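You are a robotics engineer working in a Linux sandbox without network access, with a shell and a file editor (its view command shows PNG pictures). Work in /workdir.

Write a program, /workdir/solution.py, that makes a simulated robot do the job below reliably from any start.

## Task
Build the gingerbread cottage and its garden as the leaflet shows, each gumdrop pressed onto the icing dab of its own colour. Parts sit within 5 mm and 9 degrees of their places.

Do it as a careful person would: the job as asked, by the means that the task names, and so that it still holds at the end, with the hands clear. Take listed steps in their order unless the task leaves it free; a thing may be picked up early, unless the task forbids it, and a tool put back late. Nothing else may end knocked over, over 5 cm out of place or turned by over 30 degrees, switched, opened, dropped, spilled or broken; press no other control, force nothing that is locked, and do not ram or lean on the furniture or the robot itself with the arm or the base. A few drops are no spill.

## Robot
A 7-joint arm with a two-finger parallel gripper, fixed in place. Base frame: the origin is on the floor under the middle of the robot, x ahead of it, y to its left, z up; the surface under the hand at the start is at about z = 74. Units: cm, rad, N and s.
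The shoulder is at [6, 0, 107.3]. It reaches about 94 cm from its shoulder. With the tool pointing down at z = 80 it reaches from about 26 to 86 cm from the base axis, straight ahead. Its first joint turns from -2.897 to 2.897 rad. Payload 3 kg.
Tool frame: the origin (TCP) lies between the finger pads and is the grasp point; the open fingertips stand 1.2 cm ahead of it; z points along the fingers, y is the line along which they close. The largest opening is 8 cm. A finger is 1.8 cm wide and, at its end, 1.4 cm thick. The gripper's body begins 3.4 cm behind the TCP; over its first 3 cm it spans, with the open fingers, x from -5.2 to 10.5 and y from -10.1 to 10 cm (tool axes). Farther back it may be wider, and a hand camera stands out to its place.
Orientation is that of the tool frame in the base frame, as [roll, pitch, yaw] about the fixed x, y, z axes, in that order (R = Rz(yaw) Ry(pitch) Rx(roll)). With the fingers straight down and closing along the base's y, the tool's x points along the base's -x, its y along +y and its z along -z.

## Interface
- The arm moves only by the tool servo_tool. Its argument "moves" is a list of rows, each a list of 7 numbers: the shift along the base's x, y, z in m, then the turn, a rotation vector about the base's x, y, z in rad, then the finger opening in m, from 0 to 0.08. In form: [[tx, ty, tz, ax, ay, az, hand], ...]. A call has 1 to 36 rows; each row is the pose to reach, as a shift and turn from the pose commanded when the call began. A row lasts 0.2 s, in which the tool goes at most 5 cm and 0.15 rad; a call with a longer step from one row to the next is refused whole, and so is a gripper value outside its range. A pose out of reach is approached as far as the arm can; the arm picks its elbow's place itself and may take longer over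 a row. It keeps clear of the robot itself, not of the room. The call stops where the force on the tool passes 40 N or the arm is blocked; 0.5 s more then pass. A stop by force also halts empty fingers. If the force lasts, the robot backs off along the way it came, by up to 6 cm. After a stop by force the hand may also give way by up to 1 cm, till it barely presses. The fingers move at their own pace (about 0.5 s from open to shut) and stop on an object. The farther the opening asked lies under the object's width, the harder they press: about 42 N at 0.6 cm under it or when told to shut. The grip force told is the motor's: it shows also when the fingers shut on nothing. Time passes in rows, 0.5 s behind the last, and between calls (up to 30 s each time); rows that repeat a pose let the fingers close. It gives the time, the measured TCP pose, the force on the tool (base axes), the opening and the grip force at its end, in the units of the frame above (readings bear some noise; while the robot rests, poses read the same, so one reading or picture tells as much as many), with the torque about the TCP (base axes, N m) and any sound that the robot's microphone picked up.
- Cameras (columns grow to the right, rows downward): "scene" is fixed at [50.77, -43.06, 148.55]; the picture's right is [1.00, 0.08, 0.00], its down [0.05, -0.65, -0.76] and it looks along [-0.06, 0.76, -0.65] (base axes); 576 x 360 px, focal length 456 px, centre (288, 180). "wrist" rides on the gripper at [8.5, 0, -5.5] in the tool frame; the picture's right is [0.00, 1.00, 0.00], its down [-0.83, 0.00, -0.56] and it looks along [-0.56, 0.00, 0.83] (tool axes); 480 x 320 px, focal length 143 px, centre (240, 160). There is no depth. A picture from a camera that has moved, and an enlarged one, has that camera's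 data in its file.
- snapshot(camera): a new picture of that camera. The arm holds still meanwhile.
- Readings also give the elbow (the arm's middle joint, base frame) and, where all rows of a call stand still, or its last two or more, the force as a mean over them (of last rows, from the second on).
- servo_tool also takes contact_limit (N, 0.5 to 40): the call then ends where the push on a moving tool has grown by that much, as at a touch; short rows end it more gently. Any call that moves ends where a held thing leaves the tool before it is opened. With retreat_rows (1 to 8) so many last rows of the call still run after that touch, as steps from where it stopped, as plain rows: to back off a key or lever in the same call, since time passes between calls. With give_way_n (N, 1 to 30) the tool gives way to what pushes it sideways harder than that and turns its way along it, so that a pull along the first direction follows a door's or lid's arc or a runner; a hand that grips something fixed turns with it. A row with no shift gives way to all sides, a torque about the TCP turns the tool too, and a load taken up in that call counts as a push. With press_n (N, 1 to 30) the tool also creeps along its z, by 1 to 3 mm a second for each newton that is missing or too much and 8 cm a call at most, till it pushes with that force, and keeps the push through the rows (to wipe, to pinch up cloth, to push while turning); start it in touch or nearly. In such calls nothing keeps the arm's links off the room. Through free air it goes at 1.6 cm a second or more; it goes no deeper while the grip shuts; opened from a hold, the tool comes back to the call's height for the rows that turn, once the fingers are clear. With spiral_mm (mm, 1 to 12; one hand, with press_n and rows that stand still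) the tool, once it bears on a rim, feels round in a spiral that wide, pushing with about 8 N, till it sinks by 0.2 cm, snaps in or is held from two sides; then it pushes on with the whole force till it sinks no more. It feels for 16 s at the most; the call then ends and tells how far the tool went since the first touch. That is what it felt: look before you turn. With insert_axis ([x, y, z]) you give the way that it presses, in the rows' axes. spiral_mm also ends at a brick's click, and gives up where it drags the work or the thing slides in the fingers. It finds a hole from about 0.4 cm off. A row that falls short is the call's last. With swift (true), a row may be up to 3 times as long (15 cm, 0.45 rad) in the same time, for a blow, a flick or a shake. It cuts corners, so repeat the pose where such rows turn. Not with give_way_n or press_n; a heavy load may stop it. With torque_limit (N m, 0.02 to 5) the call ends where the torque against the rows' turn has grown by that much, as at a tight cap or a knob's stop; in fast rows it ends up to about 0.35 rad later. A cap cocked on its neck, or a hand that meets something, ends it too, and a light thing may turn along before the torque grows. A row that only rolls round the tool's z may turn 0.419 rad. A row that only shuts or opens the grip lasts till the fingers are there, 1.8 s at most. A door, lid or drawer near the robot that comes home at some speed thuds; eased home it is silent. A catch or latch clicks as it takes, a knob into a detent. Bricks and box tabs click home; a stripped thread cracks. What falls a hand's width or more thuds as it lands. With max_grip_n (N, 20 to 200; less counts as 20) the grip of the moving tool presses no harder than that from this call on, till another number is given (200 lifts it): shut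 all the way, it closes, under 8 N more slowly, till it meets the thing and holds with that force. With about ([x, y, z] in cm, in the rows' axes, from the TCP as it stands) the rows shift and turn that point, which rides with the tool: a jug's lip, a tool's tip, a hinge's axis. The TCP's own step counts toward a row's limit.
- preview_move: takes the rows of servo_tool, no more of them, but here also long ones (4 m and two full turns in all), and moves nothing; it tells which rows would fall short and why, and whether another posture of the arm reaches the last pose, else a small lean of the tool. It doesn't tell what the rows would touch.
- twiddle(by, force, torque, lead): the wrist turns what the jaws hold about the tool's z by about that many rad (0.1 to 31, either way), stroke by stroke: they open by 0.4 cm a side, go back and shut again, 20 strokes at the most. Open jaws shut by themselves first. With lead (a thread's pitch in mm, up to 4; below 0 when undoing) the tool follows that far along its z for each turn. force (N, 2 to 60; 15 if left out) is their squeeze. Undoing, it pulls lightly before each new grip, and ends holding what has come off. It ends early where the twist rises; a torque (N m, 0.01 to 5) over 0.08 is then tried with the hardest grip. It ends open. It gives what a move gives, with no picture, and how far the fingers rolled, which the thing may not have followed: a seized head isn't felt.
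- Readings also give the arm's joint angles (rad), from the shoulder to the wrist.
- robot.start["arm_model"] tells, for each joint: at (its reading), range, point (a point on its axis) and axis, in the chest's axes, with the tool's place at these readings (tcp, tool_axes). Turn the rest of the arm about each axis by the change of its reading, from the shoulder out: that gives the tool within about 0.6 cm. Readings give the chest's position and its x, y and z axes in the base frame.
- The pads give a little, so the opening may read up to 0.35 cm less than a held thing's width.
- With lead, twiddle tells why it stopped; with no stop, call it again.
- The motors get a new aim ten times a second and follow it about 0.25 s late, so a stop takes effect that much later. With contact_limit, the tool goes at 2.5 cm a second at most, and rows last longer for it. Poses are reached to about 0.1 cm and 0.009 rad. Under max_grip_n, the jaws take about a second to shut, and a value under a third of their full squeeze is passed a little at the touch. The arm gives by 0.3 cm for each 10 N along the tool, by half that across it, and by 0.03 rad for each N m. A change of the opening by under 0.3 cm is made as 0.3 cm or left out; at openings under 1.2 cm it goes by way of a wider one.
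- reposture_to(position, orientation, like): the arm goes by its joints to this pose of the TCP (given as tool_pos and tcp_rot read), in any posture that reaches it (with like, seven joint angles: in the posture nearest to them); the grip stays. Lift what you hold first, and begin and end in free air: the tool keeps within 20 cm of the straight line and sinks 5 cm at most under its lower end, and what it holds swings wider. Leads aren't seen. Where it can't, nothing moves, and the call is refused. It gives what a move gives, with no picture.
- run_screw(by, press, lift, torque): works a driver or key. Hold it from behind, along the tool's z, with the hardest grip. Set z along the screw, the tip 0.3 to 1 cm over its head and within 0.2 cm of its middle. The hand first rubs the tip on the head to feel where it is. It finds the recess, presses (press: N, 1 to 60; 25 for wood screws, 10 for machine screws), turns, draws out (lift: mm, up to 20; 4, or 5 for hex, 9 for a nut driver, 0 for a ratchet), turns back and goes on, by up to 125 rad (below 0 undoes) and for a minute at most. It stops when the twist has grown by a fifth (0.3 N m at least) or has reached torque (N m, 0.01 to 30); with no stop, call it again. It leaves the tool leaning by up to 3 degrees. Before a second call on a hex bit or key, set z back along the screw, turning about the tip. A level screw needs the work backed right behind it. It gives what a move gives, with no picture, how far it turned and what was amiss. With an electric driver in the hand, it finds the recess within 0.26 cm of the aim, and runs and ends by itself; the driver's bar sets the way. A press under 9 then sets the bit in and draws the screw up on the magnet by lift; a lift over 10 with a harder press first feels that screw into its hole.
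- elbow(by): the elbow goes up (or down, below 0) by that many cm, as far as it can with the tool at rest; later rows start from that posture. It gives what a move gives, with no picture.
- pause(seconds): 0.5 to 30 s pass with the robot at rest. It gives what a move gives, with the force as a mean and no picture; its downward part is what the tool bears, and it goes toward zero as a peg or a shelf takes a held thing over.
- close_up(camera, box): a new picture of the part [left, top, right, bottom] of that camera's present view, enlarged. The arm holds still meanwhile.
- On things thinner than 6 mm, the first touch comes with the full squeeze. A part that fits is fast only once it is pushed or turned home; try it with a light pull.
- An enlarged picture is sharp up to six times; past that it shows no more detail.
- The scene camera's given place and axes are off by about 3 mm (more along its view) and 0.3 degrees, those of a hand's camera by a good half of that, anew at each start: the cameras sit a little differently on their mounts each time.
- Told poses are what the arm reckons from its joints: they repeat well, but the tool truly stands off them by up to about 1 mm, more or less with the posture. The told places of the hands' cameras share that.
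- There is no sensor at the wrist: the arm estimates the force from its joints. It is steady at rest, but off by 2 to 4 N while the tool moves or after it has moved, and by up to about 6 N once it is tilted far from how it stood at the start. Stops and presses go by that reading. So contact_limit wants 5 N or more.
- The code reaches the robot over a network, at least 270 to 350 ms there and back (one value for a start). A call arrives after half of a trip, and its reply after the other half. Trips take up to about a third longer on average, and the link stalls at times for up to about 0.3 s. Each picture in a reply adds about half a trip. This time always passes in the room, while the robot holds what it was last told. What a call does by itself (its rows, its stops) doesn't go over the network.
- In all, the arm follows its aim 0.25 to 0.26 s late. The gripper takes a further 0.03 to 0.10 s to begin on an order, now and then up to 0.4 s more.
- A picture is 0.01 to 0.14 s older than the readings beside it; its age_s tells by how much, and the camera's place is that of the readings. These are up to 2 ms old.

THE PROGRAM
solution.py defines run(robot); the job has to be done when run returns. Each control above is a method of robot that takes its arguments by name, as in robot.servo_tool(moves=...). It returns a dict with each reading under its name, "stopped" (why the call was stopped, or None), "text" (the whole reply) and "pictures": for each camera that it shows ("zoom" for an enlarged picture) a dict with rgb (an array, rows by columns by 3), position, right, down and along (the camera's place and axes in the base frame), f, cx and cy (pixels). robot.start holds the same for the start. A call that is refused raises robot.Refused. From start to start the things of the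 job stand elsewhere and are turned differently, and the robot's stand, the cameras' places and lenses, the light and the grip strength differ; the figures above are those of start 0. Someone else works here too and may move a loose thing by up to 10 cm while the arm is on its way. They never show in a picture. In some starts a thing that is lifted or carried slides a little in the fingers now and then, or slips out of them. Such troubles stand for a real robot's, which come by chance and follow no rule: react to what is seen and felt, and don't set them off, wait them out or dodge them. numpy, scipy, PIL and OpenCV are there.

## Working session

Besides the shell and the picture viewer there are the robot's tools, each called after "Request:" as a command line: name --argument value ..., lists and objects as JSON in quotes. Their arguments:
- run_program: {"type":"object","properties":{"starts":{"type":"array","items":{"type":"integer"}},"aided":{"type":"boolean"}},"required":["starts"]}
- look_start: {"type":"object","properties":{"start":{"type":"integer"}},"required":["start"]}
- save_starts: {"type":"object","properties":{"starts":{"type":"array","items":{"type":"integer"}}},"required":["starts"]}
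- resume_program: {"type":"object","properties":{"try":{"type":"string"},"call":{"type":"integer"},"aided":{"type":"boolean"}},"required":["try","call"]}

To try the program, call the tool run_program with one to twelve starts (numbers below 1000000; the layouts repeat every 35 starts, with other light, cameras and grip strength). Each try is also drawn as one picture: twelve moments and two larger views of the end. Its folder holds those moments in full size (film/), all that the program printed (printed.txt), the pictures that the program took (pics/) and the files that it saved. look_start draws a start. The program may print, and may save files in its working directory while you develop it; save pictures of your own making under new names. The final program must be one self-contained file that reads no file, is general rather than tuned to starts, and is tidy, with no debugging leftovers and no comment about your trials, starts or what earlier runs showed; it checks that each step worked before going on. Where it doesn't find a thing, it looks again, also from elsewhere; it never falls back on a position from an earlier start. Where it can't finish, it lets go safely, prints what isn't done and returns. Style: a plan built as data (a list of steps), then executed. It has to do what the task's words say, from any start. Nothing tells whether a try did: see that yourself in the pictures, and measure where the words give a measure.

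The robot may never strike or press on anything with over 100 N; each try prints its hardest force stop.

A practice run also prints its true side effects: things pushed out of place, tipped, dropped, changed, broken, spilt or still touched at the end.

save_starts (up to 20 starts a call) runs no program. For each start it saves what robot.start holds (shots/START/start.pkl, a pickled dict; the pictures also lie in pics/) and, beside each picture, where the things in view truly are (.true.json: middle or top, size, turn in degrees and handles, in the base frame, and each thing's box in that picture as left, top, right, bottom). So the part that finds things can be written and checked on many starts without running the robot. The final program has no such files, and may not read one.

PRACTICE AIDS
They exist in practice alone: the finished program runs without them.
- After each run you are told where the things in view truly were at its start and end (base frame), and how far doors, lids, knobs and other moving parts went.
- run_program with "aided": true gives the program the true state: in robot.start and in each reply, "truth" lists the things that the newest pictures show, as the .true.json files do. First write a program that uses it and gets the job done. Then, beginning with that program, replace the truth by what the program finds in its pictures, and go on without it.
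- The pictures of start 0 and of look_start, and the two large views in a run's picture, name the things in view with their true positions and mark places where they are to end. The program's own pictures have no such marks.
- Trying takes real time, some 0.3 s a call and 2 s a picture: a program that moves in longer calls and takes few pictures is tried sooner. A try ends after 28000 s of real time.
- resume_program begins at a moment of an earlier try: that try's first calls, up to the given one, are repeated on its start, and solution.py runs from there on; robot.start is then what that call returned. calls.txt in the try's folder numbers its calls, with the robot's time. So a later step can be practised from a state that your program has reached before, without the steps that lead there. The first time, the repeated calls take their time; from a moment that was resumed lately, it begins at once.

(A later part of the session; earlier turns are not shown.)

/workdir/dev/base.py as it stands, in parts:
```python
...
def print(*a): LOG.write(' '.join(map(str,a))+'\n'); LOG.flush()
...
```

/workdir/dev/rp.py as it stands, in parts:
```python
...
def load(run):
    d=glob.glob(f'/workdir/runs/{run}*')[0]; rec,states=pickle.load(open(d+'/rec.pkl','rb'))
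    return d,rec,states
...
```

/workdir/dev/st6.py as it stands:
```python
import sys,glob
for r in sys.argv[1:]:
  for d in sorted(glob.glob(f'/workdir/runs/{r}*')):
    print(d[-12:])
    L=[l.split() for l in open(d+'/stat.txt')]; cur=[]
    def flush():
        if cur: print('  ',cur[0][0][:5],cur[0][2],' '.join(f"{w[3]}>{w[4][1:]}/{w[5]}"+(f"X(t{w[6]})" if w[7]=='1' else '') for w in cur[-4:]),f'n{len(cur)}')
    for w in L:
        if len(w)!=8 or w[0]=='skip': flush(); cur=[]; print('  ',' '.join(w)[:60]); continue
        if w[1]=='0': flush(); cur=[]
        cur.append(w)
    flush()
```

Request:
run_program --starts '[182,185]' --aided true

```text
start 182: the program ran to its end; ended at 121 s after 70 calls; force stops 0; side effects: gb wall0 broken; gb gable0 broken; gb wall1 broken; gb gable1 broken; picture: runs/122_start182/film.png
truly, at the start (base frame, cm): iced cake board middle [42.8, 43.3, 75.1], turned -51.0 degrees; gingerbread side wall middle [24.8, 60.1, 78.2], turned 39.0 degrees; doorway gable middle [20.1, 66.0, 79.7], turned 39.0 degrees; gingerbread roof panel middle [-1.6, 68.9, 75.0], turned -123.0 degrees; gingerbread fence middle [67.7, 30.5, 76.9], turned 41.0 degrees; gingerbread side wall middle [27.2, 57.1, 78.2], turned 39.0 degrees; window gable middle [22.4, 63.0, 79.7], turned 39.0 degrees; gingerbread roof panel middle [13.4, 79.7, 75.0], turned -24.0 degrees; gingerbread fence middle [70.1, 27.8, 76.9], turned 41.0 degrees; forked tree half middle [77.2, 19.6, 78.8], turned 41.0 degrees; pointed tree half middle [74.8, 22.4, 79.1], turned 41.0 degrees; red gingerbread door middle [72.5, 25.1, 77.3], turned 41.0 degrees; wafer roll middle [77.1, 8.7, 74.7], turned 158.0 degrees; red gumdrop middle [69.1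, 3.1, 75.0], turned -178.0 degrees; yellow gumdrop middle [37.1, 25.6, 75.0], turned -160.0 degrees; green gumdrop middle [56.9, 13.6, 75.5], turned -89.0 degrees
truly, at the end (base frame, cm): iced cake board middle [42.8, 43.3, 75.1], turned -51.0 degrees; gingerbread side wall middle [357.4, -1665.2, -5996.6], turned 39.0 degrees; doorway gable middle [20.2, 66.0, 79.7], turned 38.0 degrees; gingerbread roof panel middle [-1.6, 68.9, 75.0], turned -123.0 degrees; gingerbread fence middle [67.7, 30.5, 76.9], turned 41.0 degrees; gingerbread side wall middle [74.7, -1948.1, -5996.6], turned 39.0 degrees; window gable middle [3.9, -2018.8, -5995.1], turned 38.0 degrees; gingerbread roof panel middle [13.4, 79.7, 75.0], turned -24.0 degrees; gingerbread fence middle [70.1, 27.8, 76.9], turned 41.0 degrees; forked tree half middle [77.2, 19.6, 78.8], turned 41.0 degrees; pointed tree half middle [74.8, 22.4, 79.1], turned 41.0 degrees; red gingerbread door middle [72.5, 25.1, 77.3], turned 41.0 degrees; wafer roll middle [77.1, 8.7, 74.7], turned 158.0 degrees; red gumdrop middle [69.1, 3.1, 75.0], turned -178.0 degrees; yellow gumdrop middle [37.1, 25.6, 75.0], turned -160.0 degrees; green gumdrop middle [56.9, 13.6, 75.5], turned -89.0 degrees

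start 185: the program ran to its end; ended at 143 s after 69 calls; force stops 0; side effects: gb wall0 broken; gb gable0 broken; gb wall1 broken; gb gable1 broken; picture: runs/122_start185/film.png
truly, at the start (base frame, cm): iced cake board middle [52.9, -3.9, 75.1], turned 15.0 degrees; gingerbread side wall middle [65.4, 21.4, 78.2], turned 11.0 degrees; doorway gable middle [63.9, 28.8, 79.7], turned 11.0 degrees; gingerbread roof panel middle [47.5, 44.9, 75.0], turned 154.0 degrees; gingerbread fence middle [62.9, -31.6, 76.9], turned 5.0 degrees; gingerbread side wall middle [66.1, 17.7, 78.2], turned 11.0 degrees; window gable middle [64.6, 25.1, 79.7], turned 11.0 degrees; gingerbread roof panel middle [44.7, 24.3, 75.0], turned -116.0 degrees; gingerbread fence middle [63.2, -35.2, 76.9], turned 5.0 degrees; forked tree half middle [64.0, -45.9, 78.8], turned 5.0 degrees; pointed tree half middle [63.8, -42.3, 79.1], turned 5.0 degrees; red gingerbread door middle [63.5, -38.7, 77.3], turned 5.0 degrees; wafer roll middle [39.2, -29.3, 74.7], turned -167.0 degrees; red gumdrop middle [51.2, -26.9, 75.5], turned -154.0 degrees; yellow gumdrop middle [77.1, -31.1, 75.0], turned -33.0 degrees; green gumdrop middle [72.3, -24.5, 75.0], turned 178.0 degrees
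truly, at the end (base frame, cm): iced cake board middle [52.9, -3.9, 75.1], turned 15.0 degrees; gingerbread side wall middle [-930.0, -1435.0, -5996.6], turned 11.0 degrees; doorway gable middle [64.0, 28.6, 79.7], turned 11.0 degrees; gingerbread roof panel middle [47.5, 44.9, 75.0], turned 154.0 degrees; gingerbread fence middle [62.9, -31.6, 76.9], turned 5.0 degrees; gingerbread side wall middle [-1330.0, -1435.0, -5996.6], turned 11.0 degrees; window gable middle [-1430.0, -1434.8, -5995.1], turned 12.0 degrees; gingerbread roof panel middle [44.7, 24.3, 75.0], turned -116.0 degrees; gingerbread fence middle [63.2, -35.2, 76.9], turned 5.0 degrees; forked tree half middle [64.0, -45.9, 78.8], turned 5.0 degrees; pointed tree half middle [63.8, -42.3, 79.1], turned 5.0 degrees; red gingerbread door middle [63.5, -38.7, 77.3], turned 5.0 degrees; wafer roll middle [39.2, -29.3, 74.7], turned -167.0 degrees; red gumdrop middle [51.2, -26.9, 75.5], turned -154.0 degrees; yellow gumdrop middle [77.1, -31.1, 75.0], turned -33.0 degrees; green gumdrop middle [72.3, -24.5, 75.0], turned 178.0 degrees
```

```bash
cd /workdir && python3 dev/st6.py 122
```

```text
122_start182
   wall u-1.2 1.0/0.1>.41/0.0X(t1.8) n1
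   wall a.51 1.0/0.0>.59/0.1X(t1.8) n1
   windo m.76,a.5 0.81/0.1>.59/8.7 0.81/0.1>.41/0.2X(t1.3) n2
   doorw m.66,a.35 0.62/1.1>.59/21.5X(t1.5) n1
122_start185
   wall a.51 0.99/0.0>.61/0.1X(t2.1) n1
   wall u-1.2 0.99/0.1>.42/0.0X(t1.3) n1
   windo r.09 0.99/0.0>.42/0.1X(t1.3) n1
   doorw m0,g20 1.48/0.0>.61/27.9X(t1.7) n1
```

```bash
cd /workdir && sed -n 150,175p runs/119_start182/calls.txt; python3 - <<'E'
import pickle
rec,_=pickle.load(open('/workdir/runs/119_start182/rec.pkl','rb'))
print([ (n,round(kw['moves'][-1][6]*100,2),r['finger_gap'],r['finger_force']) for n,(k,kw,r) in enumerate(rec) if k=='servo_tool' and n>68])
rec,_=pickle.load(open('/workdir/runs/119_start185/rec.pkl','rb'))
print([ (n,round(kw['moves'][-1][6]*100,2),r['finger_gap'],r['finger_force']) for n,(k,kw,r) in enumerate(rec) if k=='servo_tool' and n>64])
E
cat > dev/x_frag.py <<'E'
import sys
open('/workdir/solution.py','w').write('''
def run(robot):
    t=[robot.start['clock']]; out=open('stat.txt','w')
    for s in %r.split():
        kw={}; n=1; dz=0
        if 'g' in s: s,g=s.split('g'); kw['max_grip_n']=float(g)
        if 'n' in s: s,g=s.split('n'); n=int(g)
        if 'z' in s: s,g=s.split('z'); dz=float(g)
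        v=[float(x) for x in s.split(',')]*n
        r=robot.servo_tool(moves=[[0,0,dz/100*(k+1)/len(v),0,0,0,o/100] for k,o in enumerate(v)],**kw)
        x='crash' in r['text']
        out.write(f"{s}:{r['finger_gap']}/{r['finger_force']}/{r['clock']-t[0]:.1f}{'X'*x}"+(' ' if v[-1]>.58 else '\\n')); t[0]=r['clock']
'''%sys.argv[1])
E
python3 dev/x_frag.py "$(python3 -c "print('.43 '+'1.0 .43 '*8+'1.0 .35 '*3+'.8 .43 '*4+'1.0 .5 '*3+'1.2 .43 '*3)")"
```

```text
[(70, 0.0, 0.0, 33.5), (71, 1.5, 1.51, 0.1), (72, 1.5, 1.51, 0.1), (74, 1.5, 1.51, 0.1), (75, 1.5, 1.51, 0.1), (76, 1.5, 1.51, 0.1), (77, 1.0, 1.0, 0.0), (78, 0.43, 0.59, 13.1), (79, 1.5, 1.51, 0.0), (80, 1.5, 1.51, 0.2)]
[(65, 0.0, 0.0, 21.8), (66, 1.5, 1.48, 0.1), (67, 1.5, 1.48, 0.0), (69, 1.5, 1.48, 0.1), (70, 1.5, 1.48, 0.1), (71, 1.5, 1.48, 0.1), (72, 1.0, 0.99, 0.2), (73, 0.43, 0.61, 8.4), (74, 1.5, 1.48, 0.0), (75, 1.5, 1.48, 0.1)]
```

Request:
resume_program --try "119_start182" --call 77 --aided true

```text
start 182: the program ran to its end; ended at 212 s after 43 calls; force stops 0; side effects: gb wall0 broken; gb gable0 broken; gb wall1 broken; gb gable1 broken; gb gable0 is still touched; picture: runs/123_start182/film.png
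truly, at the start (base frame, cm): iced cake board middle [42.8, 43.3, 75.1], turned -51.0 degrees; gingerbread side wall middle [24.8, 60.1, 78.2], turned 39.0 degrees; doorway gable middle [20.1, 66.0, 79.7], turned 39.0 degrees; gingerbread roof panel middle [-1.6, 68.9, 75.0], turned -123.0 degrees; gingerbread fence middle [67.7, 30.5, 76.9], turned 41.0 degrees; gingerbread side wall middle [27.2, 57.1, 78.2], turned 39.0 degrees; window gable middle [22.4, 63.0, 79.7], turned 39.0 degrees; gingerbread roof panel middle [13.4, 79.7, 75.0], turned -24.0 degrees; gingerbread fence middle [70.1, 27.8, 76.9], turned 41.0 degrees; forked tree half middle [77.2, 19.6, 78.8], turned 41.0 degrees; pointed tree half middle [74.8, 22.4, 79.1], turned 41.0 degrees; red gingerbread door middle [72.5, 25.1, 77.3], turned 41.0 degrees; wafer roll middle [77.1, 8.7, 74.7], turned 158.0 degrees; red gumdrop middle [69.1, 3.1, 75.0], turned -178.0 degrees; yellow gumdrop middle [37.1, 25.6, 75.0], turned -160.0 degrees; green gumdrop middle [56.9, 13.6, 75.5], turned -89.0 degrees
truly, at the end (base frame, cm): iced cake board middle [42.8, 43.3, 75.1], turned -51.0 degrees; gingerbread side wall middle [357.4, -1665.2, -5996.6], turned 38.0 degrees; doorway gable middle [20.2, 66.0, 79.7], turned 38.0 degrees; gingerbread roof panel middle [-1.6, 68.9, 75.0], turned -123.0 degrees; gingerbread fence middle [67.7, 30.5, 76.9], turned 41.0 degrees; gingerbread side wall middle [74.6, -1948.1, -5996.6], turned 39.0 degrees; window gable middle [3.9, -2018.8, -5995.1], turned 38.0 degrees; gingerbread roof panel middle [13.4, 79.7, 75.0], turned -24.0 degrees; gingerbread fence middle [70.1, 27.8, 76.9], turned 41.0 degrees; forked tree half middle [77.2, 19.6, 78.8], turned 41.0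 degrees; pointed tree half middle [74.8, 22.4, 79.1], turned 41.0 degrees; red gingerbread door middle [72.5, 25.1, 77.3], turned 41.0 degrees; wafer roll middle [77.1, 8.7, 74.7], turned 158.0 degrees; red gumdrop middle [69.1, 3.1, 75.0], turned -178.0 degrees; yellow gumdrop middle [37.1, 25.6, 75.0], turned -160.0 degrees; green gumdrop middle [56.9, 13.6, 75.5], turned -89.0 degrees
```

Request:
resume_program --try "119_start185" --call 72 --aided true

```text
start 185: the program ran to its end; ended at 204 s after 43 calls; force stops 0; side effects: gb wall0 broken; gb gable0 broken; gb wall1 broken; gb gable1 broken; gb gable0 is still touched; picture: runs/124_start185/film.png
truly, at the start (base frame, cm): iced cake board middle [52.9, -3.9, 75.1], turned 15.0 degrees; gingerbread side wall middle [65.4, 21.4, 78.2], turned 11.0 degrees; doorway gable middle [63.9, 28.8, 79.7], turned 11.0 degrees; gingerbread roof panel middle [47.5, 44.9, 75.0], turned 154.0 degrees; gingerbread fence middle [62.9, -31.6, 76.9], turned 5.0 degrees; gingerbread side wall middle [66.1, 17.7, 78.2], turned 11.0 degrees; window gable middle [64.6, 25.1, 79.7], turned 11.0 degrees; gingerbread roof panel middle [44.7, 24.3, 75.0], turned -116.0 degrees; gingerbread fence middle [63.2, -35.2, 76.9], turned 5.0 degrees; forked tree half middle [64.0, -45.9, 78.8], turned 5.0 degrees; pointed tree half middle [63.8, -42.3, 79.1], turned 5.0 degrees; red gingerbread door middle [63.5, -38.7, 77.3], turned 5.0 degrees; wafer roll middle [39.2, -29.3, 74.7], turned -167.0 degrees; red gumdrop middle [51.2, -26.9, 75.5], turned -154.0 degrees; yellow gumdrop middle [77.1, -31.1, 75.0], turned -33.0 degrees; green gumdrop middle [72.3, -24.5, 75.0], turned 178.0 degrees
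truly, at the end (base frame, cm): iced cake board middle [52.9, -3.9, 75.1], turned 15.0 degrees; gingerbread side wall middle [-930.0, -1435.0, -5996.6], turned 11.0 degrees; doorway gable middle [63.9, 28.9, 79.7], turned 11.0 degrees; gingerbread roof panel middle [47.5, 44.9, 75.0], turned 154.0 degrees; gingerbread fence middle [62.9, -31.6, 76.9], turned 5.0 degrees; gingerbread side wall middle [-1330.0, -1435.0, -5996.6], turned 11.0 degrees; window gable middle [-1430.0, -1435.0, -5995.1], turned 11.0 degrees; gingerbread roof panel middle [44.7, 24.3, 75.0], turned -116.0 degrees; gingerbread fence middle [63.2, -35.2, 76.9], turned 5.0 degrees; forked tree half middle [64.0, -45.9, 78.8], turned 5.0 degrees; pointed tree half middle [63.8, -42.3, 79.1], turned 5.0 degrees; red gingerbread door middle [63.5, -38.7, 77.3], turned 5.0 degrees; wafer roll middle [39.2, -29.3, 74.7], turned -167.0 degrees; red gumdrop middle [51.2, -26.9, 75.5], turned -154.0 degrees; yellow gumdrop middle [77.1, -31.1, 75.0], turned -33.0 degrees; green gumdrop middle [72.3, -24.5, 75.0], turned 178.0 degrees
```

```bash
cd /workdir && paste runs/123*/stat.txt runs/124*/stat.txt
```

```text
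.43:0.59/12.8/1.7X	.43:0.61/8.4/1.8X
1.0:1.0/0.0/1.2 .43:0.59/42.9/1.0	1.0:0.99/0.1/1.5 .43:0.61/27.6/1.0
1.0:1.0/0.1/1.2 .43:0.59/43.0/1.2	1.0:0.99/0.0/1.2 .43:0.61/27.8/1.3
1.0:1.0/0.1/1.2 .43:0.59/13.3/1.7	1.0:0.99/0.1/1.3 .43:0.61/28.1/1.2
1.0:1.0/0.1/1.2 .43:0.59/13.4/1.7	1.0:0.99/0.0/1.3 .43:0.61/28.5/1.0
1.0:1.0/0.1/1.2 .43:0.59/13.2/1.7	1.0:0.99/0.1/1.5 .43:0.61/9.0/1.8
1.0:1.0/0.0/1.2 .43:0.59/43.1/1.0	1.0:0.99/0.0/1.3 .43:0.61/27.9/1.4
1.0:1.0/0.0/1.2 .43:0.59/12.8/1.7	1.0:0.99/0.1/1.2 .43:0.61/8.7/1.8
1.0:1.0/0.0/1.2 .43:0.59/43.2/1.4	1.0:0.99/0.1/1.2 .43:0.61/8.4/1.8
1.0:1.0/0.1/1.1 .35:0.59/21.9/1.9	1.0:0.99/0.0/1.4 .35:0.61/14.5/1.6
1.0:1.0/0.1/1.2 .35:0.59/21.6/1.5	1.0:0.99/0.0/1.4 .35:0.61/14.5/2.0
1.0:1.0/0.0/1.5 .35:0.59/21.4/1.9	1.0:0.99/0.0/1.2 .35:0.61/13.6/2.0
.8:0.81/0.0/1.4 .43:0.59/42.7/1.5	.8:0.8/0.1/1.5 .43:0.61/27.8/1.5
.8:0.81/0.1/1.5 .43:0.59/43.2/1.2	.8:0.8/0.1/1.2 .43:0.61/8.1/1.7
.8:0.81/0.1/1.2 .43:0.59/12.9/1.5	.8:0.8/0.0/1.2 .43:0.61/27.9/1.5
.8:0.81/0.1/1.2 .43:0.59/12.5/1.5	.8:0.8/0.1/1.3 .43:0.61/8.2/1.6
1.0:1.0/0.0/1.1 .5:0.59/6.3/1.4	1.0:0.99/0.1/1.2 .5:0.61/5.2/1.8
1.0:1.0/0.1/1.2 .5:0.59/8.8/1.7	1.0:0.99/0.1/1.2 .5:0.61/5.7/1.8
1.0:1.0/0.0/1.2 .5:0.59/43.0/1.2	1.0:0.99/0.1/1.2 .5:0.61/5.7/2.1
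1.2:1.19/0.1/1.4 .43:0.59/12.9/1.8	1.2:1.22/0.1/1.8 .43:0.61/27.8/1.4
1.2:1.19/0.0/1.2 .43:0.59/43.0/1.0	1.2:1.22/0.0/1.5 .43:0.61/8.7/1.8
1.2:1.19/0.1/1.5 .43:0.59/13.5/1.7	1.2:1.22/0.0/1.5 .43:0.61/8.5/1.8
```

```bash
cd /workdir && cat > dev/x_frag.py <<'E'
import sys
open('/workdir/solution.py','w').write('''
def run(robot):
    t=[robot.start['clock']]; out=open('stat.txt','w'); sign=[1]
    def go(s):
        kw={}; n=1; dz=0
        if 'g' in s: s,g=s.split('g'); kw['max_grip_n']=float(g)
        if 'n' in s: s,g=s.split('n'); n=int(g)
        if 'z' in s: s,g=s.split('z'); sign[0]*=-1; dz=float(g)*sign[0]
        v=[float(x) for x in s.split(',')]*n
        r=robot.servo_tool(moves=[[0,0,dz/100*(k+1)/len(v),0,0,0,o/100] for k,o in enumerate(v)],**kw)
        dt=r['clock']-t[0]; t[0]=r['clock']
        return r['finger_gap'],r['finger_force'],dt,'crash' in r['text']
    out.write(str(go('.43'))+'\\n')
    for proc in %r.split():
        out.write(proc.ljust(16))
        for k in range(%d):
            for s in proc.split('>'): g,f,dt,x=go(s)
            out.write(f" {f:.0f}/{dt:.1f}"+('' if .55<g<.63 else f'({g})'))
        out.write('\\n'); out.flush()
'''%(sys.argv[1],int(sys.argv[2])))
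E
python3 dev/x_frag.py "1.0>.43 1.0>.46 1.0>.40 1.0>.55 1.0>.43z.05 1.0>.5z.05 1.0>.55z.05 1.0>.38z.05 1.0>.43z.05n3 1.0>.43n2 1.0>.43z.15 1.5>.43 1.5>.5 1.5>.5z.05 1.0>.7,.43z.05 1.0>.43,.6z.05 1.0>.6 1.0>.6>.5 1.0>.43g20 1.0>.5g20 1.0>0g20 1.0>.43z.05g20 1.0>.5z.05g20" 5
```

```text
(no output)
```

Request:
resume_program --try "119_start182" --call 77 --aided true

```text
start 182: the program ran to its end; ended at 495 s after 236 calls; force stops 0; side effects: gb wall0 broken; gb gable0 broken; gb wall1 broken; gb gable1 broken; gb gable0 is still touched; picture: runs/125_start182/film.png
truly, at the start (base frame, cm): iced cake board middle [42.8, 43.3, 75.1], turned -51.0 degrees; gingerbread side wall middle [24.8, 60.1, 78.2], turned 39.0 degrees; doorway gable middle [20.1, 66.0, 79.7], turned 39.0 degrees; gingerbread roof panel middle [-1.6, 68.9, 75.0], turned -123.0 degrees; gingerbread fence middle [67.7, 30.5, 76.9], turned 41.0 degrees; gingerbread side wall middle [27.2, 57.1, 78.2], turned 39.0 degrees; window gable middle [22.4, 63.0, 79.7], turned 39.0 degrees; gingerbread roof panel middle [13.4, 79.7, 75.0], turned -24.0 degrees; gingerbread fence middle [70.1, 27.8, 76.9], turned 41.0 degrees; forked tree half middle [77.2, 19.6, 78.8], turned 41.0 degrees; pointed tree half middle [74.8, 22.4, 79.1], turned 41.0 degrees; red gingerbread door middle [72.5, 25.1, 77.3], turned 41.0 degrees; wafer roll middle [77.1, 8.7, 74.7], turned 158.0 degrees; red gumdrop middle [69.1, 3.1, 75.0], turned -178.0 degrees; yellow gumdrop middle [37.1, 25.6, 75.0], turned -160.0 degrees; green gumdrop middle [56.9, 13.6, 75.5], turned -89.0 degrees
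truly, at the end (base frame, cm): iced cake board middle [42.8, 43.3, 75.1], turned -51.0 degrees; gingerbread side wall middle [357.4, -1665.2, -5996.6], turned 38.0 degrees; doorway gable middle [20.1, 66.0, 79.7], turned 38.0 degrees; gingerbread roof panel middle [-1.6, 68.9, 75.0], turned -123.0 degrees; gingerbread fence middle [67.7, 30.5, 76.9], turned 41.0 degrees; gingerbread side wall middle [74.6, -1948.1, -5996.6], turned 39.0 degrees; window gable middle [3.9, -2018.8, -5995.1], turned 38.0 degrees; gingerbread roof panel middle [13.4, 79.7, 75.0], turned -24.0 degrees; gingerbread fence middle [70.1, 27.8, 76.9], turned 41.0 degrees; forked tree half middle [77.2, 19.6, 78.8], turned 41.0 degrees; pointed tree half middle [74.8, 22.4, 79.1], turned 41.0 degrees; red gingerbread door middle [72.5, 25.1, 77.3], turned 41.0 degrees; wafer roll middle [77.1, 8.7, 74.7], turned 158.0 degrees; red gumdrop middle [69.1, 3.1, 75.0], turned -178.0 degrees; yellow gumdrop middle [37.1, 25.6, 75.0], turned -160.0 degrees; green gumdrop middle [56.9, 13.6, 75.5], turned -89.0 degrees
```

Request:
resume_program --try "114_start181" --call 108 --aided true

```text
start 181: the program ran to its end; ended at 523 s after 236 calls; force stops 0; side effects: gb gable0 broken; picture: runs/126_start181/film.png
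truly, at the start (base frame, cm): iced cake board middle [70.0, 0.0, 75.1], turned -90.0 degrees; gingerbread side wall middle [74.9, 25.5, 78.2], turned -2.0 degrees; doorway gable middle [75.1, 33.1, 79.7], turned -2.0 degrees; gingerbread roof panel middle [57.9, 25.5, 75.0], turned -130.0 degrees; gingerbread fence middle [77.9, -20.6, 76.9], turned -3.0 degrees; gingerbread side wall middle [74.8, 21.7, 78.2], turned -2.0 degrees; window gable middle [75.0, 29.3, 79.7], turned -2.0 degrees; gingerbread roof panel middle [61.5, 51.3, 75.0], turned 39.0 degrees; gingerbread fence middle [77.7, -24.2, 76.9], turned -3.0 degrees; forked tree half middle [77.2, -35.0, 78.8], turned -3.0 degrees; pointed tree half middle [77.4, -31.4, 79.1], turned -3.0 degrees; red gingerbread door middle [77.6, -27.8, 77.3], turned -3.0 degrees; wafer roll middle [58.7, -18.9, 74.7], turned 99.0 degrees; red gumdrop middle [62.9, -30.2, 75.5], turned -71.0 degrees; yellow gumdrop middle [61.5, -39.4, 75.5], turned -123.0 degrees; green gumdrop middle [69.7, -24.8, 75.5], turned -116.0 degrees
truly, at the end (base frame, cm): iced cake board middle [70.0, 0.0, 75.1], turned -90.0 degrees; gingerbread side wall middle [73.4, 0.3, 78.4], turned 0.0 degrees; doorway gable middle [-1015.0, -1430.0, -5995.1], turned -2.0 degrees; gingerbread roof panel middle [57.8, 25.4, 75.0], turned -131.0 degrees; gingerbread fence middle [77.9, -20.6, 76.9], turned -3.0 degrees; gingerbread side wall middle [73.4, 8.7, 78.4], turned 0.0 degrees; window gable middle [78.2, 4.5, 80.9], turned 90.0 degrees; gingerbread roof panel middle [61.5, 51.3, 75.0], turned 39.0 degrees; gingerbread fence middle [77.7, -24.2, 76.9], turned -3.0 degrees; forked tree half middle [77.2, -35.0, 78.8], turned -3.0 degrees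; pointed tree half middle [77.4, -31.4, 79.1], turned -3.0 degrees; red gingerbread door middle [77.6, -27.8, 77.3], turned -3.0 degrees; wafer roll middle [58.7, -18.9, 74.7], turned 99.0 degrees; red gumdrop middle [62.9, -30.2, 75.5], turned -71.0 degrees; yellow gumdrop middle [61.5, -39.4, 75.5], turned -123.0 degrees; green gumdrop middle [69.7, -24.8, 75.5], turned -116.0 degrees
```

```bash
cd /workdir && paste runs/125*/stat.txt <(cut -c17- runs/126*/stat.txt) | expand -t 64
```

```text
(0.59, 12.8, 1.6999999999999886, True)                          999999999999943, True)
1.0>.43          43/1.0 43/1.2 13/1.7 13/1.7 13/1.7              0/1.3(0.45) 0/1.2(0.46) 0/1.5(0.5) 0/1.3(0.38) 0/1.3(0.5)
1.0>.46          9/1.0 8/1.2 9/1.1 9/1.2 9/1.0                   0/1.3(0.45) 0/1.1(0.48) 0/1.5(0.51) 0/1.3(0.42) 0/1.3(0.42)
1.0>.40          17/1.9 17/1.7 43/1.0 17/1.9 17/1.6              0/1.0(0.45) 0/1.2(0.5) 0/1.1(0.35) 0/1.2(0.5) 0/1.0(0.35)
1.0>.55          0/5.8 6/1.4 1/5.8 0/5.8 0/5.8                   0/1.6(0.46) 0/1.6 0/1.6 0/1.5(0.46) 0/1.5
1.0>.43z.05      43/1.0 43/1.0 13/1.7 43/1.4 12/1.8              0/1.7(0.5) 0/1.3(0.38) 0/1.3(0.38) 0/1.5(0.51) 0/1.3(0.43)
1.0>.5z.05       9/1.7 43/1.2 9/1.9 8/1.9 8/2.1                  0/1.1(0.46) 0/1.5(0.43) 0/1.1(0.45) 0/1.5(0.4) 0/1.4(0.42)
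1.0>.55z.05      6/1.1 6/1.4 1/1.2 6/1.3 42/1.6                  0/1.5 0/1.6 0/1.3(0.46) 0/1.5(0.48) 0/1.5(0.51)
1.0>.38z.05      17/1.9 18/1.8 17/1.7 17/1.5 17/1.8              0/1.5(0.42) 0/1.2(0.42) 0/1.2(0.45) 0/1.3(0.3) 0/1.3(0.38)
1.0>.43z.05n3    13/2.1 13/1.9 13/2.1 13/2.0 13/1.9              0/1.6(0.35) 0/1.9(0.45) 0/1.8(0.5) 0/1.7(0.37) 0/1.8(0.43)
1.0>.43n2        13/1.9 13/1.8 12/1.9 13/1.9 12/1.8              0/1.3(0.46) 0/1.7(0.37) 0/1.5(0.4) 0/1.3(0.4) 0/1.3(0.4)
1.0>.43z.15      13/1.5 12/1.5 13/1.5 12/1.5 13/1.5              0/1.0(0.4) 0/1.1(0.4) 0/1.1(0.42) 0/1.6(0.42) 0/1.1(0.43)
1.5>.43          43/1.2 13/1.7 43/1.0 43/1.1 43/1.4              0/1.5(0.46) 0/1.2(0.53) 0/1.3(0.46) 0/1.2(0.51) 0/1.1(0.43)
1.5>.5           9/1.2 8/1.2 8/1.2 9/1.4 8/1.2                   0/1.2(0.46) 0/1.3(0.54) 0/1.1(0.46) 0/1.3(0.54) 0/1.1(0.5)
1.5>.5z.05       9/1.2 8/1.0 8/1.2 9/1.2 8/1.2                   0/1.3 0/1.3 0/1.1 0/1.2(0.54) 0/1.3(0.5)
1.0>.7,.43z.05   11/1.9 43/2.3 11/1.4 13/1.8 43/1.9              0/2.0(0.35) 0/1.5(0.43) 0/1.4(0.46) 0/2.0(1.23) 0/1.4(0.5)
1.0>.43,.6z.05   9/1.4 8/1.1 9/1.4 9/1.2 8/1.2                   0/1.3(0.64) 0/1.4(0.5) 0/2.0(0.66) 0/2.0(0.64) 0/1.3(0.48)
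1.0>.6           0/1.4(0.65) 0/1.5 0/1.2(0.65) 0/1.3(0.68) 0/1.5                                                                 0/1.6 0/1.6 0/1.6(0.67) 0/1.5(0.51) 0/1.4
1.0>.6>.5        9/1.5 0/1.0(0.65) 9/1.5 8/1.7 9/1.7             0/1.1(0.66) 0/1.1(0.64) 0/1.1(0.67) 0/1.5(0.42) 0/1.1
1.0>.43g20       43/1.0 43/1.1 13/1.8 13/1.7 42/1.2              0/1.0(0.43) 0/1.3(0.46) 0/2.9(0.45) 0/1.2(0.5) 0/1.5(0.37)
1.0>.5g20        8/1.9 0/1.8(0.7) 7/1.0 0/1.2(0.81) 43/2.2       0/1.3(0.88) 0/2.1(0.69) 0/1.2(0.75) 0/1.3(0.45) 0/1.9(0.66)
1.0>0g20         21/1.7 22/1.7 22/1.7 21/1.7 21/1.7              30/1.1(0.0) 11/1.3(0.0) 23/1.1(0.0) 23/1.2(0.0) 23/1.3(0.0)
1.0>.43z.05g20   43/1.0 13/1.7 44/1.0 12/1.7 43/1.2              0/1.1(0.4) 0/1.3(0.4) 0/1.3(0.4) 0/1.1(0.4) 0/1.2(0.4)
1.0>.5z.05g20    43/1.9 0/1.2(0.78) 0/2.0(0.81) 43/1.9 43/2.0    0/2.0(0.42) 0/1.1(0.45) 0/1.3(0.48) 0/1.3(0.85) 0/1.3(0.67)
```

```bash
cd /workdir && python3 dev/x_frag.py "1.0>.43,.6z.05 1.0>.43,.55z.05 1.0>.43,.5z.05 1.0>.43,.46z.05 1.0>.35,.6z.05 1.0>.35,.5z.05 1.0>.25,.6z.05 1.0>.43,.6 1.0>.43,.6z.3 1.5>.43,.6z.05 1.5>.35,.6z.05 1.5>.43,.5z.05 .8>.43,.6z.05 1.2>.43,.6z.05 1.0>.43,.6z.05>.6n8z.1 1.0>.43,.6z.05>.6>.6>.6 1.0>.43,.6z.05>.5 1.0>.43,.6z.05>.55n6z.1 1.0>.43,.6z.05>.43 1.0>.43,.64z.05 1.0>.43,.57z.05" 6
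```

```text
(no output)
```

Request:
resume_program --try "119_start182" --call 77 --aided true

```text
start 182: the program crashed; ended at 395 s after 171 calls; force stops 0; side effects: gb wall0 broken; gb gable0 broken; gb wall1 broken; gb gable1 broken; gb gable0 is still touched; picture: runs/127_start182/film.png
truly, at the start (base frame, cm): iced cake board middle [42.8, 43.3, 75.1], turned -51.0 degrees; gingerbread side wall middle [24.8, 60.1, 78.2], turned 39.0 degrees; doorway gable middle [20.1, 66.0, 79.7], turned 39.0 degrees; gingerbread roof panel middle [-1.6, 68.9, 75.0], turned -123.0 degrees; gingerbread fence middle [67.7, 30.5, 76.9], turned 41.0 degrees; gingerbread side wall middle [27.2, 57.1, 78.2], turned 39.0 degrees; window gable middle [22.4, 63.0, 79.7], turned 39.0 degrees; gingerbread roof panel middle [13.4, 79.7, 75.0], turned -24.0 degrees; gingerbread fence middle [70.1, 27.8, 76.9], turned 41.0 degrees; forked tree half middle [77.2, 19.6, 78.8], turned 41.0 degrees; pointed tree half middle [74.8, 22.4, 79.1], turned 41.0 degrees; red gingerbread door middle [72.5, 25.1, 77.3], turned 41.0 degrees; wafer roll middle [77.1, 8.7, 74.7], turned 158.0 degrees; red gumdrop middle [69.1, 3.1, 75.0], turned -178.0 degrees; yellow gumdrop middle [37.1, 25.6, 75.0], turned -160.0 degrees; green gumdrop middle [56.9, 13.6, 75.5], turned -89.0 degrees
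truly, at the end (base frame, cm): iced cake board middle [42.8, 43.3, 75.1], turned -51.0 degrees; gingerbread side wall middle [357.4, -1665.2, -5996.6], turned 38.0 degrees; doorway gable middle [20.0, 66.0, 79.7], turned 38.0 degrees; gingerbread roof panel middle [-1.6, 68.9, 75.0], turned -123.0 degrees; gingerbread fence middle [67.7, 30.5, 76.9], turned 41.0 degrees; gingerbread side wall middle [74.6, -1948.1, -5996.6], turned 39.0 degrees; window gable middle [3.9, -2018.8, -5995.1], turned 38.0 degrees; gingerbread roof panel middle [13.4, 79.7, 75.0], turned -24.0 degrees; gingerbread fence middle [70.1, 27.8, 76.9], turned 41.0 degrees; forked tree half middle [77.2, 19.6, 78.8], turned 41.0 degrees; pointed tree half middle [74.8, 22.4, 79.1], turned 41.0 degrees; red gingerbread door middle [72.5, 25.1, 77.3], turned 41.0 degrees; wafer roll middle [77.1, 8.7, 74.7], turned 158.0 degrees; red gumdrop middle [69.1, 3.1, 75.0], turned -178.0 degrees; yellow gumdrop middle [37.1, 25.6, 75.0], turned -160.0 degrees; green gumdrop middle [56.9, 13.6, 75.5], turned -89.0 degrees
Traceback (most recent call last):
  File "solution.py", line 17, in run
    for s in proc.split('>'): g,f,dt,x=go(s)
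                                       ~~^^^
  File "solution.py", line 7, in go
    if 'n' in s: s,g=s.split('n'); n=int(g)
                                     ~~~^^^
ValueError: invalid literal for int() with base 10: '8z.1'
```

Request:
resume_program --try "119_start185" --call 72 --aided true

```text
start 185: the program crashed; ended at 386 s after 171 calls; force stops 0; side effects: gb wall0 broken; gb gable0 broken; gb wall1 broken; gb gable1 broken; gb gable0 is still touched; picture: runs/128_start185/film.png
truly, at the start (base frame, cm): iced cake board middle [52.9, -3.9, 75.1], turned 15.0 degrees; gingerbread side wall middle [65.4, 21.4, 78.2], turned 11.0 degrees; doorway gable middle [63.9, 28.8, 79.7], turned 11.0 degrees; gingerbread roof panel middle [47.5, 44.9, 75.0], turned 154.0 degrees; gingerbread fence middle [62.9, -31.6, 76.9], turned 5.0 degrees; gingerbread side wall middle [66.1, 17.7, 78.2], turned 11.0 degrees; window gable middle [64.6, 25.1, 79.7], turned 11.0 degrees; gingerbread roof panel middle [44.7, 24.3, 75.0], turned -116.0 degrees; gingerbread fence middle [63.2, -35.2, 76.9], turned 5.0 degrees; forked tree half middle [64.0, -45.9, 78.8], turned 5.0 degrees; pointed tree half middle [63.8, -42.3, 79.1], turned 5.0 degrees; red gingerbread door middle [63.5, -38.7, 77.3], turned 5.0 degrees; wafer roll middle [39.2, -29.3, 74.7], turned -167.0 degrees; red gumdrop middle [51.2, -26.9, 75.5], turned -154.0 degrees; yellow gumdrop middle [77.1, -31.1, 75.0], turned -33.0 degrees; green gumdrop middle [72.3, -24.5, 75.0], turned 178.0 degrees
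truly, at the end (base frame, cm): iced cake board middle [52.9, -3.9, 75.1], turned 15.0 degrees; gingerbread side wall middle [-930.0, -1435.0, -5996.6], turned 11.0 degrees; doorway gable middle [63.9, 28.8, 79.7], turned 11.0 degrees; gingerbread roof panel middle [47.5, 44.9, 75.0], turned 154.0 degrees; gingerbread fence middle [62.9, -31.6, 76.9], turned 5.0 degrees; gingerbread side wall middle [-1330.0, -1435.0, -5996.6], turned 11.0 degrees; window gable middle [-1430.0, -1435.0, -5995.1], turned 11.0 degrees; gingerbread roof panel middle [44.7, 24.3, 75.0], turned -116.0 degrees; gingerbread fence middle [63.2, -35.2, 76.9], turned 5.0 degrees; forked tree half middle [64.0, -45.9, 78.8], turned 5.0 degrees; pointed tree half middle [63.8, -42.3, 79.1], turned 5.0 degrees; red gingerbread door middle [63.5, -38.7, 77.3], turned 5.0 degrees; wafer roll middle [39.2, -29.3, 74.7], turned -167.0 degrees; red gumdrop middle [51.2, -26.9, 75.5], turned -154.0 degrees; yellow gumdrop middle [77.1, -31.1, 75.0], turned -33.0 degrees; green gumdrop middle [72.3, -24.5, 75.0], turned 178.0 degrees
Traceback (most recent call last):
  File "solution.py", line 17, in run
    for s in proc.split('>'): g,f,dt,x=go(s)
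                                       ~~^^^
  File "solution.py", line 7, in go
    if 'n' in s: s,g=s.split('n'); n=int(g)
                                     ~~~^^^
ValueError: invalid literal for int() with base 10: '8z.1'
```

```bash
cd /workdir && cat runs/127*/stat.txt; echo; cat runs/128*/stat.txt
```

```text
(0.59, 12.8, 1.6999999999999886, True)
1.0>.43,.6z.05   9/1.2 8/1.2 9/1.3 9/1.2 9/1.2 9/1.4
1.0>.43,.55z.05  43/1.4 43/1.4 44/1.2 43/1.4 43/1.4 44/1.2
1.0>.43,.5z.05   9/1.3 8/1.4 9/1.2 8/1.4 9/1.4 8/1.4
1.0>.43,.46z.05  13/1.9 13/1.8 13/1.9 12/1.9 13/1.8 12/1.9
1.0>.35,.6z.05   1/1.9 0/2.1 0/2.2 0/2.2 0/1.7 0/1.9
1.0>.35,.5z.05   9/2.0 9/1.9 9/1.2 8/1.2 9/1.8 8/1.9
1.0>.25,.6z.05   17/1.2 17/1.4 17/1.3 18/1.4 18/1.2 18/1.3
1.0>.43,.6       9/1.4 8/1.2 8/1.3 8/1.4 9/1.2 9/1.4
1.0>.43,.6z.3    8/1.1 8/1.2 9/1.2 8/1.2 8/1.2 9/1.1
1.5>.43,.6z.05   9/1.4 8/1.2 1/1.9 0/1.9 0/1.9 0/2.3
1.5>.35,.6z.05   1/1.7 0/2.1 0/1.7 0/2.1 0/2.1 0/2.2
1.5>.43,.5z.05   9/1.4 9/1.3 9/1.4 8/1.4 8/1.3 9/1.4
.8>.43,.6z.05    0/1.8 0/1.9 0/1.8 0/1.8(0.65) 0/2.2 0/1.8
1.2>.43,.6z.05   0/2.0 1/1.7 0/1.9 1/1.9 1/1.7 0/1.9
1.0>.43,.6z.05>.6n8z.1
(0.61, 8.4, 1.8000000000000114, True)
1.0>.43,.6z.05   5/1.2 6/1.4 6/1.4 6/1.4 5/1.5 6/1.4
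1.0>.43,.55z.05  28/1.3 28/1.2 28/1.4 28/1.4 28/1.3 28/1.3
1.0>.43,.5z.05   6/1.5 6/1.2 6/1.5 6/1.5 6/1.4 6/1.2
1.0>.43,.46z.05  8/1.9 8/2.0 8/2.2 8/1.9 8/2.0 8/1.9
1.0>.35,.6z.05   6/1.3 6/1.2 0/2.2 0/2.6 0/2.0(0.65) 9/1.3
1.0>.35,.5z.05   6/2.1 5/2.4 5/1.3 6/1.9 6/1.7 5/1.2
1.0>.25,.6z.05   11/1.5 11/1.4 11/1.2 12/1.4 11/1.5 11/1.2
1.0>.43,.6       6/1.3 5/1.5 5/1.2 6/1.2 6/1.4 6/1.2
1.0>.43,.6z.3    5/1.2 5/1.2 6/1.3 6/1.3 6/1.2 6/1.3
1.5>.43,.6z.05   6/1.2 6/1.4 6/1.4 0/2.2 2/1.8 0/2.0
1.5>.35,.6z.05   1/1.7 0/2.2 0/2.2 0/2.1 1/2.3 0/2.1
1.5>.43,.5z.05   5/1.2 5/1.4 6/1.5 6/1.4 6/1.5 5/1.5
.8>.43,.6z.05    0/1.8 0/2.2 0/2.0 5/1.4 0/1.8 0/1.7
1.2>.43,.6z.05   4/1.3 0/2.0 1/2.0 2/2.0 1/1.7 2/2.3
1.0>.43,.6z.05>.6n8z.1
```

```bash
cd /workdir && python3 dev/x_frag.py "1.0>.43,.47z.3 1.0>.43,.48z.3 1.0>.43,.49z.3 1.0>.43,.51z.3 1.0>.43,.52z.3 1.0>.43,.53z.3 1.0>.43,.54z.3 1.0>.41,.46z.3 1.0>.40,.47z.3 1.0>.40,.49z.3 1.0>.43,.49 1.0>.42,.49 1.0>.45,.5 1.0>.44 1.0>.45 1.0>.47 1.0>.48 1.0>.49 1.3>.43,.49 1.3>1.0>.43,.49 1.5>.43,.49 1.0>.43,.49>.49z.2n8>.49>.49z.2n8" 6
```

```text
(no output)
```

Request:
resume_program --try "119_start182" --call 77 --aided true

```text
start 182: the program ran to its end; ended at 544 s after 289 calls; force stops 0; side effects: gb wall0 broken; gb gable0 broken; gb wall1 broken; gb gable1 broken; gb gable0 is still touched; picture: runs/129_start182/film.png
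truly, at the start (base frame, cm): iced cake board middle [42.8, 43.3, 75.1], turned -51.0 degrees; gingerbread side wall middle [24.8, 60.1, 78.2], turned 39.0 degrees; doorway gable middle [20.1, 66.0, 79.7], turned 39.0 degrees; gingerbread roof panel middle [-1.6, 68.9, 75.0], turned -123.0 degrees; gingerbread fence middle [67.7, 30.5, 76.9], turned 41.0 degrees; gingerbread side wall middle [27.2, 57.1, 78.2], turned 39.0 degrees; window gable middle [22.4, 63.0, 79.7], turned 39.0 degrees; gingerbread roof panel middle [13.4, 79.7, 75.0], turned -24.0 degrees; gingerbread fence middle [70.1, 27.8, 76.9], turned 41.0 degrees; forked tree half middle [77.2, 19.6, 78.8], turned 41.0 degrees; pointed tree half middle [74.8, 22.4, 79.1], turned 41.0 degrees; red gingerbread door middle [72.5, 25.1, 77.3], turned 41.0 degrees; wafer roll middle [77.1, 8.7, 74.7], turned 158.0 degrees; red gumdrop middle [69.1, 3.1, 75.0], turned -178.0 degrees; yellow gumdrop middle [37.1, 25.6, 75.0], turned -160.0 degrees; green gumdrop middle [56.9, 13.6, 75.5], turned -89.0 degrees
truly, at the end (base frame, cm): iced cake board middle [42.8, 43.3, 75.1], turned -51.0 degrees; gingerbread side wall middle [357.4, -1665.2, -5996.6], turned 38.0 degrees; doorway gable middle [20.0, 66.0, 79.7], turned 38.0 degrees; gingerbread roof panel middle [-1.6, 68.9, 75.0], turned -123.0 degrees; gingerbread fence middle [67.7, 30.5, 76.9], turned 41.0 degrees; gingerbread side wall middle [74.6, -1948.1, -5996.6], turned 39.0 degrees; window gable middle [3.9, -2018.8, -5995.1], turned 38.0 degrees; gingerbread roof panel middle [13.4, 79.7, 75.0], turned -24.0 degrees; gingerbread fence middle [70.1, 27.8, 76.9], turned 41.0 degrees; forked tree half middle [77.2, 19.6, 78.8], turned 41.0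 degrees; pointed tree half middle [74.8, 22.4, 79.1], turned 41.0 degrees; red gingerbread door middle [72.5, 25.1, 77.3], turned 41.0 degrees; wafer roll middle [77.1, 8.7, 74.7], turned 158.0 degrees; red gumdrop middle [69.1, 3.1, 75.0], turned -178.0 degrees; yellow gumdrop middle [37.1, 25.6, 75.0], turned -160.0 degrees; green gumdrop middle [56.9, 13.6, 75.5], turned -89.0 degrees
```

```bash
cd /workdir && d=$(ls -d runs/* | tail -1); echo $d; cat $d/stat.txt
```

```text
runs/129_start182
(0.59, 12.8, 1.6999999999999886, True)
1.0>.43,.47z.3   13/1.9 42/1.1 13/1.8 13/1.7 13/1.7 43/1.3
1.0>.43,.48z.3   9/1.2 9/1.2 9/1.2 9/1.2 9/1.2 8/1.2
1.0>.43,.49z.3   8/1.2 9/1.2 8/1.2 9/1.2 9/1.2 9/1.2
1.0>.43,.51z.3   9/1.2 8/1.2 8/1.2 8/1.1 9/1.7 9/1.2
1.0>.43,.52z.3   9/1.1 9/1.2 8/1.2 8/1.2 9/1.2 9/1.7
1.0>.43,.53z.3   9/1.2 9/1.2 8/1.2 9/1.2 9/1.2 9/1.2
1.0>.43,.54z.3   4/1.7 5/1.7 4/1.7 4/1.7 4/1.6 5/1.8
1.0>.41,.46z.3   9/1.2 8/1.2 9/1.2 9/1.2 9/1.2 8/1.2
1.0>.40,.47z.3   8/1.2 9/1.2 9/1.1 8/1.2 8/1.2 8/1.2
1.0>.40,.49z.3   8/1.2 8/1.2 9/1.2 9/1.2 8/1.2 8/1.2
1.0>.43,.49      8/1.4 8/1.4 9/1.4 8/1.4 9/1.4 8/1.4
1.0>.42,.49      8/1.2 9/1.2 8/1.3 8/1.4 9/1.2 9/1.2
1.0>.45,.5       9/1.4 9/1.4 9/1.2 8/1.4 9/1.4 9/1.2
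1.0>.44          12/1.0 13/1.2 13/1.2 13/1.0 13/1.7 12/1.1
1.0>.45          8/1.2 13/1.0 9/1.0 13/1.6 9/1.2 13/1.0
1.0>.47          8/0.9 9/1.2 8/1.0 9/1.0 8/1.1 9/1.2
1.0>.48          9/1.2 9/1.6 10/1.2 9/1.8 8/1.7 9/1.4
1.0>.49          9/1.7 6/1.2 9/1.2 6/1.2 9/1.2 6/1.1
1.3>.43,.49      9/1.4 9/1.4 9/1.3 8/1.3 8/1.4 8/1.4
1.3>1.0>.43,.49  8/1.3 9/1.4 8/1.4 8/1.4 9/1.4 8/1.3
1.5>.43,.49      9/1.4 8/1.2 9/1.3 8/1.4 8/1.4 8/1.3
1.0>.43,.49>.49z.2n8>.49>.49z.2n8 9/2.4 8/2.4 9/2.3 8/2.4 8/2.4 8/2.3
```

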